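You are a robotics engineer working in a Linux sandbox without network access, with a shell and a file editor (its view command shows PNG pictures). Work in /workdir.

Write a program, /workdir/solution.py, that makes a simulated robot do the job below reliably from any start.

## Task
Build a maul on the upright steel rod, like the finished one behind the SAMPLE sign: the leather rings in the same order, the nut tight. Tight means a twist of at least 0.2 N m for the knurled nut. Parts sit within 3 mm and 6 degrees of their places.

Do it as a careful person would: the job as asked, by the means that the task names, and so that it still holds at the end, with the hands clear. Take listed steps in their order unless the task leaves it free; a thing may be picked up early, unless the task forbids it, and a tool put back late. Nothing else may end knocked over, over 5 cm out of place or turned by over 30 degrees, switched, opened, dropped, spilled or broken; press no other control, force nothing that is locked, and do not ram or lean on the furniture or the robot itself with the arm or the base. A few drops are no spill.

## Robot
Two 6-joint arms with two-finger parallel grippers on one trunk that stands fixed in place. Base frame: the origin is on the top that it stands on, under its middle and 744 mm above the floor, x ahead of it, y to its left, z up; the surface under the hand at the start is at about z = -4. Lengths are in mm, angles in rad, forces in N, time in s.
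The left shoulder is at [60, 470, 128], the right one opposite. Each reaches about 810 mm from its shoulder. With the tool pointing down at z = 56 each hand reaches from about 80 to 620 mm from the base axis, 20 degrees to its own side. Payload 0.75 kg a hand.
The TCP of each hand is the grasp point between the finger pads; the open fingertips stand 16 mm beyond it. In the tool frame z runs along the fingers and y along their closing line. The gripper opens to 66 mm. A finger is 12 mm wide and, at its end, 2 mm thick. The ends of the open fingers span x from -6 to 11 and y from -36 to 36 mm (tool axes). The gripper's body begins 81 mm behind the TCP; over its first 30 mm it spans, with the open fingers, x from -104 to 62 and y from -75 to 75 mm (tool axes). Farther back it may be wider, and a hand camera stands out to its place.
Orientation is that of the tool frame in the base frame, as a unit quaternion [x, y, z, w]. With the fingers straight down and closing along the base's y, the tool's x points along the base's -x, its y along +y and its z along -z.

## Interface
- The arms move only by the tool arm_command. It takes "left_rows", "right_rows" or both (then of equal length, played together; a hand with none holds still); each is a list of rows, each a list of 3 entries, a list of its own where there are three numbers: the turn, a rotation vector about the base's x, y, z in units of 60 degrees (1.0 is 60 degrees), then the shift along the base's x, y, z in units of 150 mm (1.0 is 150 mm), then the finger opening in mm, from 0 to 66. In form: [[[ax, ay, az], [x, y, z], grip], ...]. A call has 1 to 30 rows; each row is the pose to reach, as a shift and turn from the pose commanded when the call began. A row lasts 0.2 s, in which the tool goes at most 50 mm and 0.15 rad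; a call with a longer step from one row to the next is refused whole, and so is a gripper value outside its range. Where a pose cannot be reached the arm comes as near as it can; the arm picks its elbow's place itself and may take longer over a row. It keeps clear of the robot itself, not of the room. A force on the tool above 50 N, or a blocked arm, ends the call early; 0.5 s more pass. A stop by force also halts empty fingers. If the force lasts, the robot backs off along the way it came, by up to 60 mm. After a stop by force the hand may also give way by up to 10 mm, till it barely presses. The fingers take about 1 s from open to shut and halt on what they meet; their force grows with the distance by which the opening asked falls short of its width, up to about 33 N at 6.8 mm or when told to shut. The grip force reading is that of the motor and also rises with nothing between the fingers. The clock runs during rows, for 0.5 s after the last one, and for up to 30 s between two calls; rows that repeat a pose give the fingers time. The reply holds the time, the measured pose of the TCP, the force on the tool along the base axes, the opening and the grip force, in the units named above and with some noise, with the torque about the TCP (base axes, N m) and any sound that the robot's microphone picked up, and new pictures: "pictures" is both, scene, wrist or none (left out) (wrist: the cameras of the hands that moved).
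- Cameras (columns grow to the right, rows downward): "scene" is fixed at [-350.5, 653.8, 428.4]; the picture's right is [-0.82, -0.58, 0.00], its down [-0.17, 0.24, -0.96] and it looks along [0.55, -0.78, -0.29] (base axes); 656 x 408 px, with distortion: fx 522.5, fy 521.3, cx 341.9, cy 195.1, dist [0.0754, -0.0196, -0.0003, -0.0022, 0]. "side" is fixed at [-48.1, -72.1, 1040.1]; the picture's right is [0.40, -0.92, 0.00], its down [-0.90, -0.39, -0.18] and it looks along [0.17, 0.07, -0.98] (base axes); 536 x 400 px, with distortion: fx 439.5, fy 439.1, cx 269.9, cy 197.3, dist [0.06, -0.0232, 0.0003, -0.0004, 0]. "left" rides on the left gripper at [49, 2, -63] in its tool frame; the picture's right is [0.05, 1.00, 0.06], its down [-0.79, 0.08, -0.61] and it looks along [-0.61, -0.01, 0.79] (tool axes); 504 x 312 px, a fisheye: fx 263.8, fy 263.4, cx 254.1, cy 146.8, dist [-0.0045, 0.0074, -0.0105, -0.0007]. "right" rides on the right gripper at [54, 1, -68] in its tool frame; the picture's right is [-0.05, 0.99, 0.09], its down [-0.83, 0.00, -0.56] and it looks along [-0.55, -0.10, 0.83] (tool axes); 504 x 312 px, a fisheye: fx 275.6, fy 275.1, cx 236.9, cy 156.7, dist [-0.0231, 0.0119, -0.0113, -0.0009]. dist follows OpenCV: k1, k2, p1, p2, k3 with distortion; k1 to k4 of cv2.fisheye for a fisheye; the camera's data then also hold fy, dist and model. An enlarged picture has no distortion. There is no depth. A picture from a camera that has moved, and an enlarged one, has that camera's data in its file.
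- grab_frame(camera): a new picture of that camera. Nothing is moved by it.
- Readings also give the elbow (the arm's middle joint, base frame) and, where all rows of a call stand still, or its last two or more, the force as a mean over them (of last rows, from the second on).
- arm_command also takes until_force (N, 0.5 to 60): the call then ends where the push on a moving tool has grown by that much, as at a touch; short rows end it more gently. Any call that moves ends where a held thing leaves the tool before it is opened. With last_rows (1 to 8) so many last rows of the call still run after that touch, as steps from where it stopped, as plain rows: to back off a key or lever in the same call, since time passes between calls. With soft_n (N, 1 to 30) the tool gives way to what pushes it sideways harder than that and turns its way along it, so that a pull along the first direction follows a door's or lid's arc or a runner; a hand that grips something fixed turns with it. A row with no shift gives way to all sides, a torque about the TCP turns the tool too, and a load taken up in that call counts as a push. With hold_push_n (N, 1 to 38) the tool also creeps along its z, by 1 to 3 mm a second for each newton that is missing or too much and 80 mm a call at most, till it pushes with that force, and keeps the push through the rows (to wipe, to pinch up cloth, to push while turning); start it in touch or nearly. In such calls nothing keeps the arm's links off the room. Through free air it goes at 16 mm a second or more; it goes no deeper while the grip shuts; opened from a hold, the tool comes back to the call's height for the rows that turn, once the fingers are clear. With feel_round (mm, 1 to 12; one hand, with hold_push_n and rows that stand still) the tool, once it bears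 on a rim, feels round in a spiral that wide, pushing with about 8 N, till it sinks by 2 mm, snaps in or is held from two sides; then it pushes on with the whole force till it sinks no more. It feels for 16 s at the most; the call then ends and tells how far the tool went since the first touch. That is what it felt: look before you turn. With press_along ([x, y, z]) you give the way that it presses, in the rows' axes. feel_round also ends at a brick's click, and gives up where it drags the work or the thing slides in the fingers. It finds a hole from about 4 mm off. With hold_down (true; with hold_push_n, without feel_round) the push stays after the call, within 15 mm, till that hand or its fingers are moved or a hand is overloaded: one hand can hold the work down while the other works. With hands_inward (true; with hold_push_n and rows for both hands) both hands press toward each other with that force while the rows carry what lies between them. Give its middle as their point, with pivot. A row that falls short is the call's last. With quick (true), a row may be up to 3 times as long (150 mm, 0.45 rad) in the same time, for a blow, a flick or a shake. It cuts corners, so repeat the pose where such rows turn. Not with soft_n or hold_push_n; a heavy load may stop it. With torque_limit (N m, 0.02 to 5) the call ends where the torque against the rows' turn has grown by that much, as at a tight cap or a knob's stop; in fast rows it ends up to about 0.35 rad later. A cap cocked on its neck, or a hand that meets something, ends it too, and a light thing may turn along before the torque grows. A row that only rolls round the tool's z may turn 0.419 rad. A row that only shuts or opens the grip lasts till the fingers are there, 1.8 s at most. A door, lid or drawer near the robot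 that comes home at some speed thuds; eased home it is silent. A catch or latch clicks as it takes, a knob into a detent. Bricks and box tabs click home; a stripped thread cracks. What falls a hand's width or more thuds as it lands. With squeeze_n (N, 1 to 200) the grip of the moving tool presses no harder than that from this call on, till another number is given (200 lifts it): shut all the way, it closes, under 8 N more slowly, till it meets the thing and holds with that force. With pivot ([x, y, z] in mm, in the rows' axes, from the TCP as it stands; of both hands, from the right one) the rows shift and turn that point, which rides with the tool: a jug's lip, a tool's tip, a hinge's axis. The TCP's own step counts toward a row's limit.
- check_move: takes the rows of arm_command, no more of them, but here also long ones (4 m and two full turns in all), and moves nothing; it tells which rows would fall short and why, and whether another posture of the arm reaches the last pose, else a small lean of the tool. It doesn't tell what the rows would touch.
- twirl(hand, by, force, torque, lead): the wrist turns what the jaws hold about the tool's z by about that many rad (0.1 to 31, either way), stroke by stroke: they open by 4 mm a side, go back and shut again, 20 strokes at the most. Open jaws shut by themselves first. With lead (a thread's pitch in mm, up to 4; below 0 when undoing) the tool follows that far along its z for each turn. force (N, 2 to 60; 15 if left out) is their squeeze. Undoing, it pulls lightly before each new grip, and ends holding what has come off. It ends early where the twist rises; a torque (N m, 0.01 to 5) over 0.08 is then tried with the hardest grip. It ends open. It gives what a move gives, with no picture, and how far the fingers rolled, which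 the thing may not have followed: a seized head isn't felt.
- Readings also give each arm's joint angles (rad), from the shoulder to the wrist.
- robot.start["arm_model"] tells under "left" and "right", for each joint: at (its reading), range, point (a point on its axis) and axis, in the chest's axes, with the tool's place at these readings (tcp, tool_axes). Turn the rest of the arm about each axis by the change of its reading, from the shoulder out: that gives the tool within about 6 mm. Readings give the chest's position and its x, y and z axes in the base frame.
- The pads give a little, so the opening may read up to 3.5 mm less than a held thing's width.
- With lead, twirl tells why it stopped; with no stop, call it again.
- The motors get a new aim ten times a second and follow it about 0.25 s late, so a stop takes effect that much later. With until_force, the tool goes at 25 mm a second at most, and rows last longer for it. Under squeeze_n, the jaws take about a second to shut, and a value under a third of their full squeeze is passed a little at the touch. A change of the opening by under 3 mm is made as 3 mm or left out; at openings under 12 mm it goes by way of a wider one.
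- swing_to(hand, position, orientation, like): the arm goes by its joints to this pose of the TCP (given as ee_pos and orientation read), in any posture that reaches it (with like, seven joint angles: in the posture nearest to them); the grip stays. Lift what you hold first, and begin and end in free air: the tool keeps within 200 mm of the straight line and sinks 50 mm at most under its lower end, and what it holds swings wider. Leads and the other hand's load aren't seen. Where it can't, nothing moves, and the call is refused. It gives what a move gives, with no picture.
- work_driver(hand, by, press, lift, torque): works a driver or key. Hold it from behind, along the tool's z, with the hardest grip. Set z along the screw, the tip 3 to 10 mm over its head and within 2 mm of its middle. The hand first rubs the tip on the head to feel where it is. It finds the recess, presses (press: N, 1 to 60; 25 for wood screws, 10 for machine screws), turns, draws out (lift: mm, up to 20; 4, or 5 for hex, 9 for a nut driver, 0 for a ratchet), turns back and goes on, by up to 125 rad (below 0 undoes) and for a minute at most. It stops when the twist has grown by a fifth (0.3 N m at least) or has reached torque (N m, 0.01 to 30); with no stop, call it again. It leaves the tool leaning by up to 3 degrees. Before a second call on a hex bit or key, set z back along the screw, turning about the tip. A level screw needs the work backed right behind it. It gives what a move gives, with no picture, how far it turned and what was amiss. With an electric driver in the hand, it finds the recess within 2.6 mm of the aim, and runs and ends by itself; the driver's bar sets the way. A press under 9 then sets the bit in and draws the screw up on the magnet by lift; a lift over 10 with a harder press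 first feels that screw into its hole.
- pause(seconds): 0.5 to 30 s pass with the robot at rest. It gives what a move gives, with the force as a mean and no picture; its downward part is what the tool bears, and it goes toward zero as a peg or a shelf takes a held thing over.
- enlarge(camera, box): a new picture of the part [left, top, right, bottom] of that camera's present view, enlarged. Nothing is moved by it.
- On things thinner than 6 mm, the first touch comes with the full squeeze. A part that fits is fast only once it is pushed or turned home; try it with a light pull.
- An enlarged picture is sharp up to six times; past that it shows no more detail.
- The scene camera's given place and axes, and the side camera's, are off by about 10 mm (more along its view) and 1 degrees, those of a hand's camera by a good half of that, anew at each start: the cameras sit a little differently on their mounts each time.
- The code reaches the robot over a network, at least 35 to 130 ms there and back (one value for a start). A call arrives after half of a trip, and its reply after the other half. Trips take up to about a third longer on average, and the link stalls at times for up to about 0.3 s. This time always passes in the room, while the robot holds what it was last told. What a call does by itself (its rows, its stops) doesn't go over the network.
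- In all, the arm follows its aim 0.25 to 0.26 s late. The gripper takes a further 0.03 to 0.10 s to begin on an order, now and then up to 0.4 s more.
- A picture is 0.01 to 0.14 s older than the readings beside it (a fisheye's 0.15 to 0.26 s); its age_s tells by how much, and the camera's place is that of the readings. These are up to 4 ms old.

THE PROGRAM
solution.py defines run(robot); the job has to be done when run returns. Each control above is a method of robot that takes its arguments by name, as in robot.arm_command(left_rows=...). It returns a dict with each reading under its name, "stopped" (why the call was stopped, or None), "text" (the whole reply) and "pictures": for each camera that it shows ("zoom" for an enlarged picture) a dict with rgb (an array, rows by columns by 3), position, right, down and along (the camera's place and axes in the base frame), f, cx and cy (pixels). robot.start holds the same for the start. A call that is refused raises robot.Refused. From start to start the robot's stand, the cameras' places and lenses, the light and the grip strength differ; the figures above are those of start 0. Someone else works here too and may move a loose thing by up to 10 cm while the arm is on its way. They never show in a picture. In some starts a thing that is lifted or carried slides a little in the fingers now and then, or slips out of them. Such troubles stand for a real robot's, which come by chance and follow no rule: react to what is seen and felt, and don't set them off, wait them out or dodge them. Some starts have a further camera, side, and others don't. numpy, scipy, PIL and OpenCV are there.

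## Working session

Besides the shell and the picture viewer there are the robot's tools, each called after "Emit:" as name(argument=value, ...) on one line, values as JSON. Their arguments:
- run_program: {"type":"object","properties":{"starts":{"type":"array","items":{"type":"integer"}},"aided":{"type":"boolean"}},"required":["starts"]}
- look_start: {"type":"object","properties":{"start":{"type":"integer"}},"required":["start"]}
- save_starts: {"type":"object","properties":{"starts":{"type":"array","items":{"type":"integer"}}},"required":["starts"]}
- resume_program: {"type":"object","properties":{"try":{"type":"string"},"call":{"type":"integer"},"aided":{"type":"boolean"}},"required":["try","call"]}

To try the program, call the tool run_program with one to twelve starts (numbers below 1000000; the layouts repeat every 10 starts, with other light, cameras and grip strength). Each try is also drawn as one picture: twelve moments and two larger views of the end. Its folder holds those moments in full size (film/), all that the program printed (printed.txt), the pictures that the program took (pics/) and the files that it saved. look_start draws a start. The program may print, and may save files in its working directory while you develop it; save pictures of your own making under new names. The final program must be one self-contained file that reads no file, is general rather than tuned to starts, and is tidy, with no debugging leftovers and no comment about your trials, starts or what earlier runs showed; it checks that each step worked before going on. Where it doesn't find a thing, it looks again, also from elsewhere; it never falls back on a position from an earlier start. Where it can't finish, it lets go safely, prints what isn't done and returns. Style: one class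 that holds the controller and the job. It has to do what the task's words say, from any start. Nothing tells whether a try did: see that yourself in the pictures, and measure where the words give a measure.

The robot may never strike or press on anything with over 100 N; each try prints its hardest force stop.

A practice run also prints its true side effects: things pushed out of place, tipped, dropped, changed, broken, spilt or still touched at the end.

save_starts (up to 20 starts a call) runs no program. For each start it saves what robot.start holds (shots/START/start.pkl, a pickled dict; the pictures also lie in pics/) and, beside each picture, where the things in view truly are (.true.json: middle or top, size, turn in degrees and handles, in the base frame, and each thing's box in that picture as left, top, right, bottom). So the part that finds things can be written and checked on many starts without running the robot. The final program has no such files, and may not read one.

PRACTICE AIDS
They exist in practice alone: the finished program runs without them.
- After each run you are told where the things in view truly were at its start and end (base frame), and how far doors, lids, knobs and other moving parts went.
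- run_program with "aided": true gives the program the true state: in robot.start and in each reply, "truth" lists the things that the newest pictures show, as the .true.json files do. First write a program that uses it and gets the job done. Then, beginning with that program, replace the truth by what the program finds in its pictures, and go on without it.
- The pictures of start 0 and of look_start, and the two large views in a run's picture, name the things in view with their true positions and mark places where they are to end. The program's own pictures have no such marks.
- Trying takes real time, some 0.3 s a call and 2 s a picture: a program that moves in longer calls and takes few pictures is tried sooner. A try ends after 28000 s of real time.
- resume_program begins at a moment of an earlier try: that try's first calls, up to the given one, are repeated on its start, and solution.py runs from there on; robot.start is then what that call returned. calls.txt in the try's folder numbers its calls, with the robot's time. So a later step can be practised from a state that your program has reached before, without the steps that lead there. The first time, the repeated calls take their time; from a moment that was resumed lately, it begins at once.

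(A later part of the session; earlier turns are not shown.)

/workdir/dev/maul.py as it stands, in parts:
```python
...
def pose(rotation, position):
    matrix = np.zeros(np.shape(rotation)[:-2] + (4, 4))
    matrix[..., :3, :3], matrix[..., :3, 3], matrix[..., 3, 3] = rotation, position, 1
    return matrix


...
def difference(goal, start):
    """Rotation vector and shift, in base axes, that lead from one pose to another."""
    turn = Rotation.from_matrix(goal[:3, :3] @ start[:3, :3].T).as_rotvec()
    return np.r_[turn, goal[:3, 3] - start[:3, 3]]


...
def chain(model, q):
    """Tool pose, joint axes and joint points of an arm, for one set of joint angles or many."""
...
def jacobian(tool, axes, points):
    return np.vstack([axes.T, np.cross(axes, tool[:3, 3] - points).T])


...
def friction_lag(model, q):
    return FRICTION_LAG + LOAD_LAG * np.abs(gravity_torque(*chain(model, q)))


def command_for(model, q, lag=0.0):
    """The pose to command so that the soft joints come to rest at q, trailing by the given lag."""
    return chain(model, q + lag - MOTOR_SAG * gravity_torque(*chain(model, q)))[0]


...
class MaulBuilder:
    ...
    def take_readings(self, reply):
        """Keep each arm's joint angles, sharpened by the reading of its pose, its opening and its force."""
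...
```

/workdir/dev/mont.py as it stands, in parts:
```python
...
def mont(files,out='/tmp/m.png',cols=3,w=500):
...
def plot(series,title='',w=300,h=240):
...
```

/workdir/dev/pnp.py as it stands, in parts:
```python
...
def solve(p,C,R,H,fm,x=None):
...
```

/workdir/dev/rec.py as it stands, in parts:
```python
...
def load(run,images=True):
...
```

```bash
cd /workdir; r=runs/021_start54; sed -n '/STEP add_part 12/,$p' $r/dbg.txt | grep -vE "settle|TEXT|sight pick|measure_hold" | cut -c1-170 | head -60; python3 dev/mont.py 3 420 $(ls $r/film/* | tail -6)
```

```text
[581 592] STEP add_part 12 attempt 0 real 1159
[581 592] plan 12 nut [ 171.62 -194.75] ('right', 38, 80, 'lean 30 merit 15.8') 0.7s
[590 603]  hold [-2.3   0.06  5.6 ] change deg [-0.34 -0.35  0.2 ] mm [ 0.05  0.06 -0.14] open 28.0 w 29.2
[592 607]  hold [-2.28  0.07  5.58] change deg [-0.07  0.04  0.04] mm [ 0.02  0.01 -0.02] open 28.0 w 29.2
[593 607]  sight aim tip OK d [ 0.57 -0.31 -0.79] sup 0.81 seen 1.00 score 0.47 tilt 0.0 
     guide 11:(0.4 0.3 -0.0|1) 6:(0.3 0.2 0.1|1) 3:(0.2 -0.1 0.0|2) -8:(-0.2 0.6 1.9|5)
[600 616]  sight check_seat nut OK d [ 0.02 -0.11 -1.26] sup 0.89 seen 1.00 score 0.49 tilt 0.0 
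[600 616] STEP tighten 13 attempt 0 real 1223
[603 622]  roll -2.81 got -2.80 d [ 0.9   1.9  -2.65] F [ 0.8  3.  -0.4] T -0.01 40.9
[604 622]  sight grip_nut nut OK d [-0.1  -0.88  3.96] sup 0.89 seen 1.00 score 0.56 tilt 0.0 
[608 627]  nut gap 8.52 31.8
[610 632]  roll 5.60 got 5.59 d [ 0.52  0.66 -1.43] F [0.7 1.9 6.1] T 0.04 28.0
[614 639]  roll -5.59 got -5.59 d [-0.19  0.9   0.1 ] F [0.9 5.5 2.2] T 0.01 40.9
[615 639]  sight grip_nut nut OK d [-0.14  0.2  -1.06] sup 0.88 seen 1.00 score 0.56 tilt 0.0 
[617 642]  nut gap 7.46 31.8
[619 647]  roll 5.60 got 5.60 d [-0.52 -0.83 -1.33] F [ 0.7  3.8 -0.1] T 0.04 27.6
[623 654]  roll -5.59 got -5.59 d [-0.04  0.29  0.11] F [ 1.4  2.3 -0.8] T -0.02 41.6
[624 654]  sight grip_nut nut OK d [ 0.45 -0.12 -1.66] sup 0.90 seen 1.00 score 0.52 tilt 0.0 
[627 657]  nut gap 5.80 32.1
[629 662]  roll 5.62 got 5.62 d [ 0.22  0.68 -2.04] F [0.1 2.5 7.9] T 0.04 27.6
[633 669]  roll -5.60 got -5.60 d [-0.06 -0.02 -0.02] F [ 0.  -1.3  0.1] T -0.01 41.6
[634 669]  sight grip_nut nut OK d [-0.23  0.32 -1.4 ] sup 0.86 seen 1.00 score 0.54 tilt 0.0 
[636 672]  nut gap 4.40 32.3
[638 677]  roll 5.60 got 5.59 d [-0.74 -0.47 -1.17] F [0.6 3.7 0.2] T 0.01 27.6
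[642 684]  roll -5.59 got -5.59 d [-0.18  0.36 -0.07] F [0.5 2.7 0.6] T 0.01 41.6
[643 684]  sight grip_nut nut OK d [ 0.19  0.24 -1.39] sup 0.90 seen 1.00 score 0.52 tilt 0.0 
[646 688]  nut gap 3.01 31.8
[648 692]  roll 5.61 got 5.60 d [ 0.04  0.73 -1.82] F [ 0.4 -0.5  3.6] T 0.06 27.6
[652 700]  roll -5.60 got -5.59 d [-0.08 -0.09 -0.03] F [ 0.9  0.  -0.8] T -0.04 41.6
[653 700]  sight grip_nut nut OK d [ 0.02 -0.32 -1.4 ] sup 0.91 seen 1.00 score 0.53 tilt 0.0 
[656 703]  nut gap 1.61 32.3
[658 708] STOPPED stopped in row 15 (right hand): the torque grew by the amount asked; the commanded pose is now the measured one
[658 708]  roll 5.59 got 5.44 d [ 1.07 -0.65 -1.18] F [ 0.   2.8 -0.5] T -0.14 27.6
[662 714]  roll -3.11 got -3.11 d [ 0.24  2.78 -0.01] F [0.2 5.1 7. ] T -0.01 41.6
[663 714]  sight grip_nut nut NONE d [5.15 6.7  5.31] sup 0.24 seen 0.93 score 0.09 tilt 0.0 
[663 714] SETBACK RuntimeError('the nut is out of sight') ['f', 'tighten', 'grip_nut', 'grip_nut']
[663 714] STEP tighten 13 attempt 1 real 1596
[666 720]  roll -2.78 got -2.78 d [-2.23 -1.38  2.49] F [ 0.5  0.2 -0.3] T 0.00 41.6
[667 720]  sight grip_nut nut NONE d [9.64 4.02 2.17] sup 0.07 seen 0.97 score 0.10 tilt 0.0 
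[667 720] SETBACK RuntimeError('the nut is out of sight') ['f', 'tighten', 'grip_nut', 'grip_nut']
[667 720] STEP tighten 13 attempt 2 real 1610
[671 730]  roll -2.79 got -2.79 d [-0.96 -0.76 -1.4 ] F [-0.7 -0.3 -1.4] T -0.01 41.6
[672 730]  sight grip_nut nut NONE d [ 5.86 -4.48 -9.99] sup 0.08 seen 1.00 score 0.10 tilt 0.0 
[672 730] SETBACK RuntimeError('the nut is out of sight') ['f', 'tighten', 'grip_nut', 'grip_nut']
[672 730] STEP tighten 13 attempt 3 real 1618
[676 740]  roll -2.80 got -2.80 d [ 0.03 -0.23 -0.02] F [ 0.6  2.  -0.6] T 0.01 41.6
[677 740]  sight grip_nut nut NONE d [  1.49  -2.25 -14.02] sup 0.08 seen 1.00 score 0.11 tilt 0.0 
[677 740] SETBACK RuntimeError('the nut is out of sight') ['f', 'tighten', 'grip_nut', 'grip_nut']
[677 740] STEP tighten 13 attempt 4 real 1626
[681 750]  roll -2.81 got -2.80 d [ 0.06 -0.77  0.15] F [0.5 1.2 0.1] T -0.04 41.6
[682 750]  sight grip_nut nut NONE d [  3.15  -2.53 -10.72] sup 0.04 seen 1.00 score 0.10 tilt 0.0 
[682 750] SETBACK RuntimeError('the nut is out of sight') ['f', 'tighten', 'grip_nut', 'grip_nut']
[682 750] STEP clear_away 13 attempt 0 real 1634
```

View /tmp/m.png

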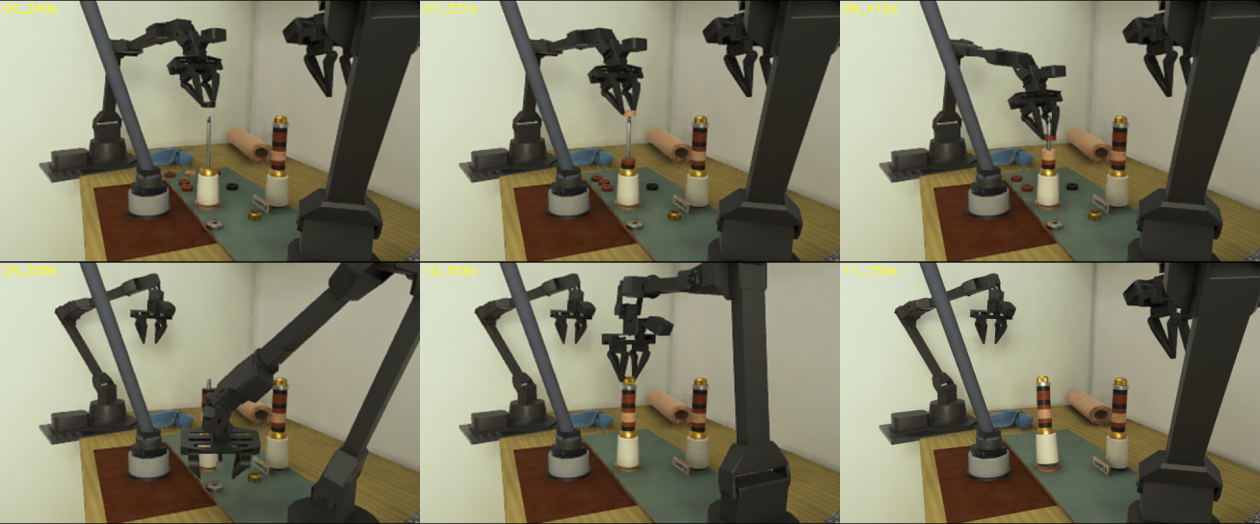

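```bash
cd /workdir && cat > dev/stop.py <<'E'
import sys;sys.path.insert(0,'dev')
from maul import *
from rec import *
for run in sorted(glob.glob('runs/021_*')):
    cs=load(run,False)
    b=MaulBuilder(Record(start=cs[0]['reply'],Refused=ValueError))
    for i,c in enumerate(cs):
        if not c['reply'].get('stopped'): continue
        a=[a for a in b.arms if a.name+'_rows' in c['args']][0];b.take_readings(c['reply']);C=chain(a.model,a.q)[0];M=C.copy();o=[];zs=[]
        sag=difference(command_for(a.model,a.q),C)
        for d in cs[i+1:]:
            rows=d['args'].get(a.name+'_rows')
            if not rows: continue
            if d['reply'].get('stopped'):break
            r=rows[-1];C=pose(Rotation.from_rotvec(np.array(r[0])*np.radians(60)).as_matrix()@C[:3,:3],C[:3,3]+np.array(r[1])*150)
            b.take_readings(d['reply']);zs.append(chain(a.model,a.q)[0][2,3]-M[2,3])
            L=chain(a.model,a.q);tau=jacobian(*L).T@np.r_[d['reply'][a.name+'_ft_torque'],np.array(d['reply'][a.name+'_ft_force'])/1000]
            o.append(difference(command_for(a.model,a.q),C)*[1e3,1e3,1e3,1,1,1])
        print(run[-2:],i,a.name,c['reply']['stopped'][28:45],'sag',sag*[1e3,1e3,1e3,1,1,1],'mean later err',np.mean(o[2:40],0),len(o),'z',np.array(zs[:4]))
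E
python3 dev/stop.py; grep -B8 -A3 "SETBACK" runs/021_start51/dbg.txt | cut -c1-200
```

```text
50 665 left : the torque grew sag [-27.51  -5.3    0.04  -0.09   0.8   11.19] mean later err [-7.4  17.59 53.27 -0.44  0.37 10.15] 35 z [0.09 2.44 3.74 4.82]
51 640 left ): the torque gre sag [-27.91  -5.8   -0.14  -0.44   1.45  12.04] mean later err [ 5.62  3.27 26.64 -1.    0.22  8.61] 12 z [0.   0.27 0.26 8.78]
51 655 left : the torque grew sag [-27.62  -6.46   0.01  -0.3    1.41  11.99] mean later err [16.73 16.91 47.98  0.07 -0.07  7.5 ] 40 z [-0.   -0.07 -0.11 -7.19]
52 629 right ): the torque gre sag [24.85 -4.71 -0.01 -0.07  0.39  9.3 ] mean later err [  5.18 -20.32  38.24  -0.32   0.18   9.85] 34 z [-0.    0.3   0.7   1.84]
54 658 right d): the torque gr sag [24.78 -4.02 -0.03  0.05 -0.23  9.51] mean later err [-6.31 -2.03 17.57  0.58  0.87  7.53] 21 z [-0.07 -1.61 -2.6  -2.19]
55 633 right d): the torque gr sag [28.99 -5.82 -0.06 -0.15 -1.11 12.81] mean later err [ 1.23  9.58 45.66  0.19 -1.81 13.83] 33 z [ 0.05  0.22  0.27 -2.09]
57 261 right ): the held thing sag [ 20.12 -11.37   0.19   0.29   0.44   7.81] mean later err [13.92 -5.29 -1.14  0.22  1.1   5.02] 50 z [   0.74    0.86   13.57 -162.4 ]
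57 585 right ): the held thing sag [27.26 -3.59  1.31  0.23  1.65 10.78] mean later err [19.02 -2.03 -0.44 -0.18  2.3   7.82] 25 z [   0.2    -0.05   97.68 -140.8 ]
57 632 right ): the held thing sag [25.06 -7.51  1.49  0.59  2.11  9.91] mean later err [20.   -2.08  0.69  0.5   2.89  7.05] 17 z [  -0.07    0.41  120.08 -115.29]
57 723 left ): the torque gre sag [-26.11  -7.64  -0.07  -0.27   0.44  10.45] mean later err [ -1.22 -15.38  48.19  -0.91  -0.28   8.41] 33 z [ 0.04  0.04  0.04 -0.04]
[636 677]  sight grip_nut nut OK d [-0.1  -0.11 -1.3 ] sup 0.92 seen 1.00 score 0.50 tilt 0.0 
[637 678]  settle 1 [-0.06 -0.07  0.93] F [0.6 0.2 1.5]
[638 680]  nut gap 0.48 32.5
[640 684] STOPPED stopped in row 15 (left hand): the torque grew by the amount asked; the commanded pose is now the measured one
[640 684] TEXT stopped in row 15 (left hand): the torque grew by the amount asked; the commanded pose is now the measured one
[640 684]  roll 5.60 got -5.18 d [-0.27 -0.28 -1.38] F [ 1.  -2.9  1.7] T -0.26 28.5
[644 690]  roll -2.83 got 2.83 d [-0.73  2.05  8.51] F [-0.2  3.6 -2.8] T -0.02 42.1
[645 690]  sight grip_nut nut OK d [-0.15 -0.62 -1.51] sup 0.94 seen 1.00 score 0.47 tilt 0.0 
[647 692] SETBACK RuntimeError("something is in the left hand's way") ['f', 'tighten', 'grip_nut', 'grip_nut', 'settle', 'settle']
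[647 692] STEP tighten 13 attempt 1 real 1472
[650 698]  roll -2.76 got 2.75 d [-0.12 -1.18 -0.52] F [ 1.3 -2.   0.8] T 0.02 42.1
[651 698]  sight grip_nut nut OK d [ 0.33  0.36 -5.69] sup 0.88 seen 1.00 score 0.50 tilt 0.0 
```

```bash
cd /workdir && cat > dev/stop.py <<'E'
import sys;sys.path.insert(0,'dev')
from maul import *
from rec import *
from mont import *
ims=[]
for run in sorted(glob.glob('runs/021_*')):
    cs=load(run,False)
    b=MaulBuilder(Record(start=cs[0]['reply'],Refused=ValueError))
    for i,c in enumerate(cs):
        if not c['reply'].get('stopped'): continue
        a=[a for a in b.arms if a.name+'_rows' in c['args']][0];b.take_readings(c['reply']);C=chain(a.model,a.q)[0];q=a.q.copy();s=a.q.copy();E=[];T=[]
        for d in cs[i+1:]:
            rows=d['args'].get(a.name+'_rows')
            if not rows: continue
            if d['reply'].get('stopped'):break
            for r in rows:
                Cr=pose(Rotation.from_rotvec(np.array(r[0])*np.radians(60)).as_matrix()@C[:3,:3],C[:3,3]+np.array(r[1])*150)
                for _ in range(4):
                    L=chain(a.model,q);q=q+np.linalg.solve(jacobian(*L),difference(Cr,L[0]))
                f=friction_lag(a.model,q);s=np.clip(s,q-f,q+f)
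            C=Cr;b.take_readings(d['reply']);E.append(difference(chain(a.model,a.q)[0],chain(a.model,s)[0])*[1e3,1e3,1e3,1,1,1]);T.append(d['reply']['time']-c['reply']['time'])
        E=np.array(E);n=np.arange(len(E))
        ims+=[plot([(n,E[:,k]) for k in range(3)],'%s %d rot'%(run[-2:],i)),plot([(n,E[:,k]) for k in range(3,6)],'pos')]
mont(ims,cols=6,w=270)
E
python3 dev/stop.py
```

```text
(no output)
```

View /tmp/m.png

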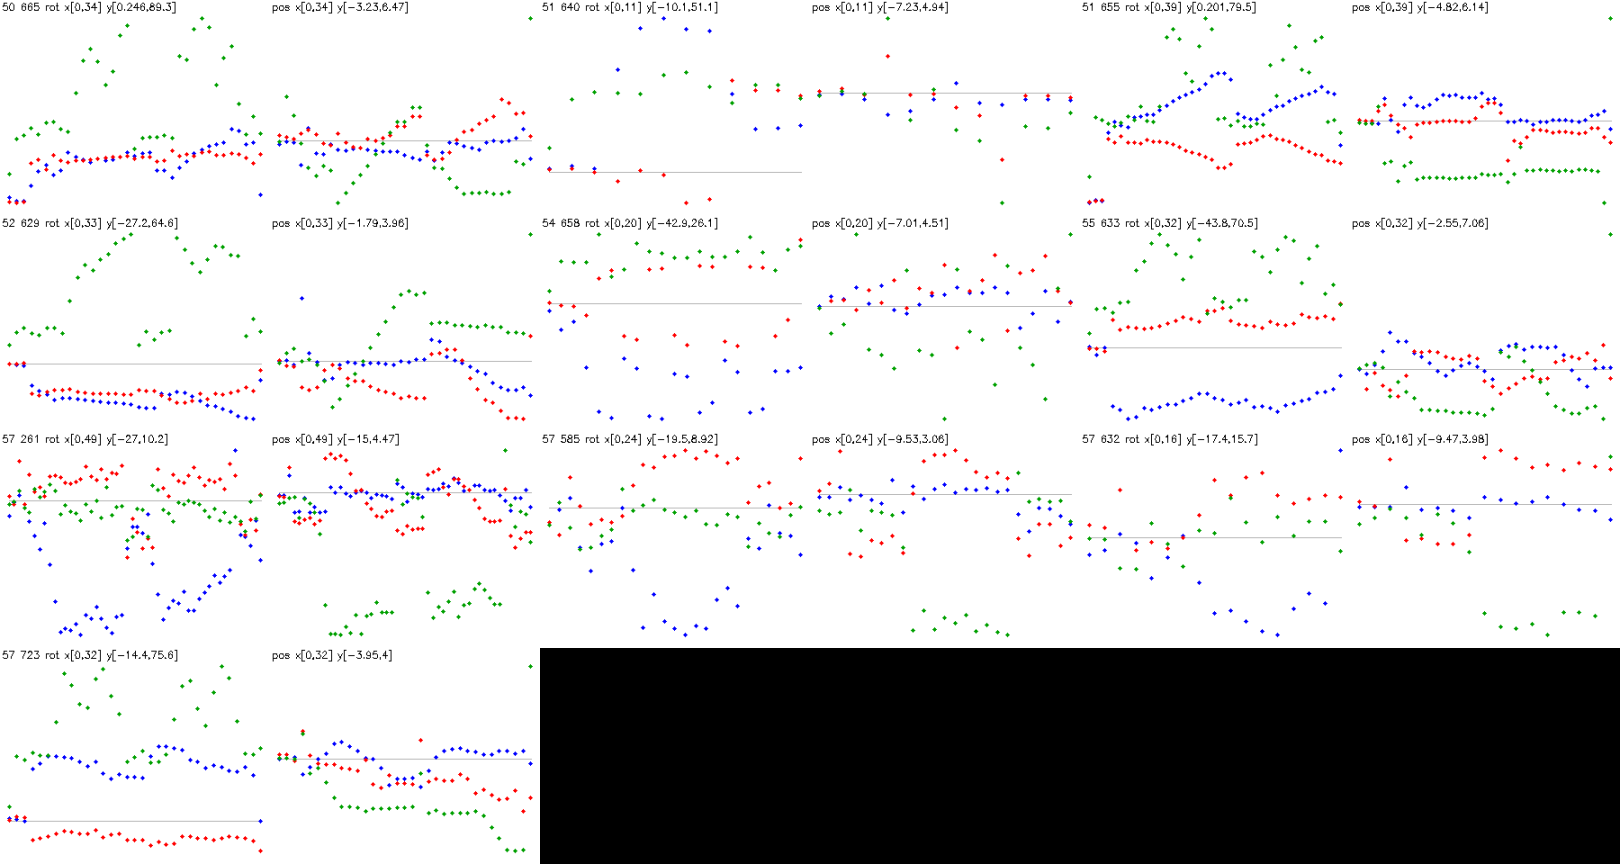

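```bash
cd /workdir && cat > dev/stat.py.txt <<'E'
import sys,re,glob,numpy as np
np.set_printoptions(precision=2,suppress=True,linewidth=180)
V=lambda s:np.array(s.split(),float)
for r in sys.argv[1:]:
    t=open(r+'/dbg.txt').read()
    S={}
    for w,k,ok,d,sup in re.findall(r'sight (\w+) (\w+) (\w+) d \[(.*?)\] sup (\S+)',t): S.setdefault(w,[]).append((*V(d),float(sup),ok=='NONE'))
    H=np.array([(np.linalg.norm(V(a)),np.linalg.norm(V(b))) for a,b in re.findall(r'change deg \[(.*?)\] mm \[(.*?)\]',t)])
    aims=len(re.findall('sight aim',t))
    print(r[5:],re.findall(r'board \S+ scale \S+',t),'real',re.findall(r'real (\d+)',t)[-1],'aims',aims,'tip dz',np.array(S['aim'])[:,2].mean().round(2),'lat max',np.abs(np.array(S['aim'])[:,:2]).max(),'holds',H[(H[:,0]>2)|(H[:,1]>1.5)].round(1).tolist())
    print('   minsup',{w:(float(np.array(v)[np.array(v)[:,4]==0,3].min()),int(np.array(v)[:,4].sum())) for w,v in S.items()},'maxF',max(map(int,re.findall(r'\|(-?\d+)\)',t))),'merit',min(map(float,re.findall(r'merit (\S+?)\'',t))))
    print('   gaps',*re.findall(r'nut gap (\S+)',t)[-4:],'T',*[np.sort(V(' '.join(re.findall(r'T(-?\d\.\d\d)',l))))[::-1][[0,len(l.split())//2-1]] for l in t.split('\n') if 'guide T' in l])
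E
python3 dev/stat.py.txt runs/021_*; grep -B2 "STOPPED.*left the tool" runs/021_start57/dbg.txt | cut -c1-150; python3 dev/mont.py 6 220 runs/021_*/ov/sample0.png
```

```text
021_start50 ['board 4.7 scale 1.0524'] real 1720 aims 12 tip dz -0.53 lat max 1.04 holds [[0.5, 1.6], [0.2, 1.6], [0.0, 1.6]]
   minsup {'find_tip': (0.78, 0), 'read_sample': (0.82, 0), 'pick': (0.84, 0), 'measure_hold': (0.88, 0), 'check_seat': (0.77, 0), 'aim': (0.81, 0), 'grip_nut': (0.84, 0)} maxF 5 merit 14.3
   gaps 1.31 -0.22 -0.48 -0.66 T [0.47 0.29] [0.44 0.3 ]
021_start51 ['board 6.9 scale 1.0721'] real 1693 aims 12 tip dz -0.49 lat max 0.96 holds []
   minsup {'find_tip': (0.84, 0), 'read_sample': (0.83, 0), 'pick': (0.82, 0), 'measure_hold': (0.89, 0), 'check_seat': (0.72, 0), 'aim': (0.8, 0), 'grip_nut': (0.87, 0)} maxF 4 merit 12.8
   gaps 0.48 -1.03 -0.84 -0.95 T [0.38 0.29] [0.36 0.25]
021_start52 ['board -1.5 scale 0.9461'] real 1641 aims 12 tip dz -0.38 lat max 1.04 holds [[0.8, 1.6], [0.0, 1.8], [0.2, 1.6]]
   minsup {'find_tip': (0.88, 0), 'read_sample': (0.78, 0), 'pick': (0.86, 0), 'measure_hold': (0.86, 0), 'check_seat': (0.82, 0), 'aim': (0.85, 0), 'grip_nut': (0.85, 0)} maxF 7 merit 11.2
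   gaps 1.54 0.25 -0.26 -0.11 T [0.41 0.32] [0.37 0.28]
021_start54 ['board 0.3 scale 1.0489'] real 1634 aims 13 tip dz -0.62 lat max 1.13 holds []
   minsup {'find_tip': (0.84, 0), 'read_sample': (0.81, 0), 'pick': (0.85, 1), 'measure_hold': (0.92, 0), 'check_seat': (0.79, 0), 'aim': (0.81, 0), 'grip_nut': (0.86, 5)} maxF 5 merit 12.5
   gaps 5.80 4.40 3.01 1.61 T
021_start55 ['board 4.0 scale 1.0256'] real 1622 aims 12 tip dz -0.38 lat max 1.01 holds [[0.9, 2.1]]
   minsup {'find_tip': (0.84, 0), 'read_sample': (0.81, 0), 'pick': (0.83, 0), 'measure_hold': (0.88, 0), 'check_seat': (0.65, 0), 'aim': (0.76, 0), 'grip_nut': (0.86, 0)} maxF 4 merit 11.5
   gaps 2.19 0.74 -0.54 -0.45 T [0.32 0.22] [0.35 0.21]
021_start57 ['board -2.0 scale 1.0681'] real 1824 aims 12 tip dz -0.27 lat max 0.76 holds [[1.1, 2.6], [1.2, 5.0], [2.0, 2.0]]
   minsup {'find_tip': (0.84, 0), 'read_sample': (0.8, 0), 'pick': (0.86, 1), 'measure_hold': (0.88, 0), 'check_seat': (0.84, 0), 'aim': (0.8, 0), 'grip_nut': (0.82, 0)} maxF 3 merit 13.6
   gaps 1.68 0.22 -0.92 -0.73 T [0.36 0.24] [0.4  0.22]
[260 154]  sight measure_hold head OK d [-0.04  0.04  0.54] sup 0.99 seen 0.76 score 0.41 tilt 0.4 
[260 154]  hold [-5.93  0.06 -0.37] change deg [ 0.17 -0.14 -0.1 ] mm [-0.28  0.06 -0.46] open 53.1 w 53.7
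[261 157] STOPPED stopped in row 7 (right hand): the held thing left the tool; the commanded pose is now the measured one
--
[584 594]  sight measure_hold pommel OK d [-0.31 -0.45  0.34] sup 1.00 seen 0.74 score 0.62 tilt 0.4 
[584 594]  hold [ 2.19  0.08 11.5 ] change deg [-0.06  0.28  0.03] mm [ 0.29  0.08 -0.56] open 39.4 w 40.6
[585 596] STOPPED stopped in row 6 (right hand): the held thing left the tool; the commanded pose is now the measured one
--
[631 647]  sight measure_hold nut OK d [ 0.56  0.89 -0.23] sup 0.88 seen 0.76 score 0.49 tilt 0.4 
[631 647]  hold [-2.95  0.06  6.08] change deg [-0.01  0.02  0.  ] mm [-0.8   0.06  0.72] open 28.5 w 29.8
[632 649] STOPPED stopped in row 6 (right hand): the held thing left the tool; the commanded pose is now the measured one
```

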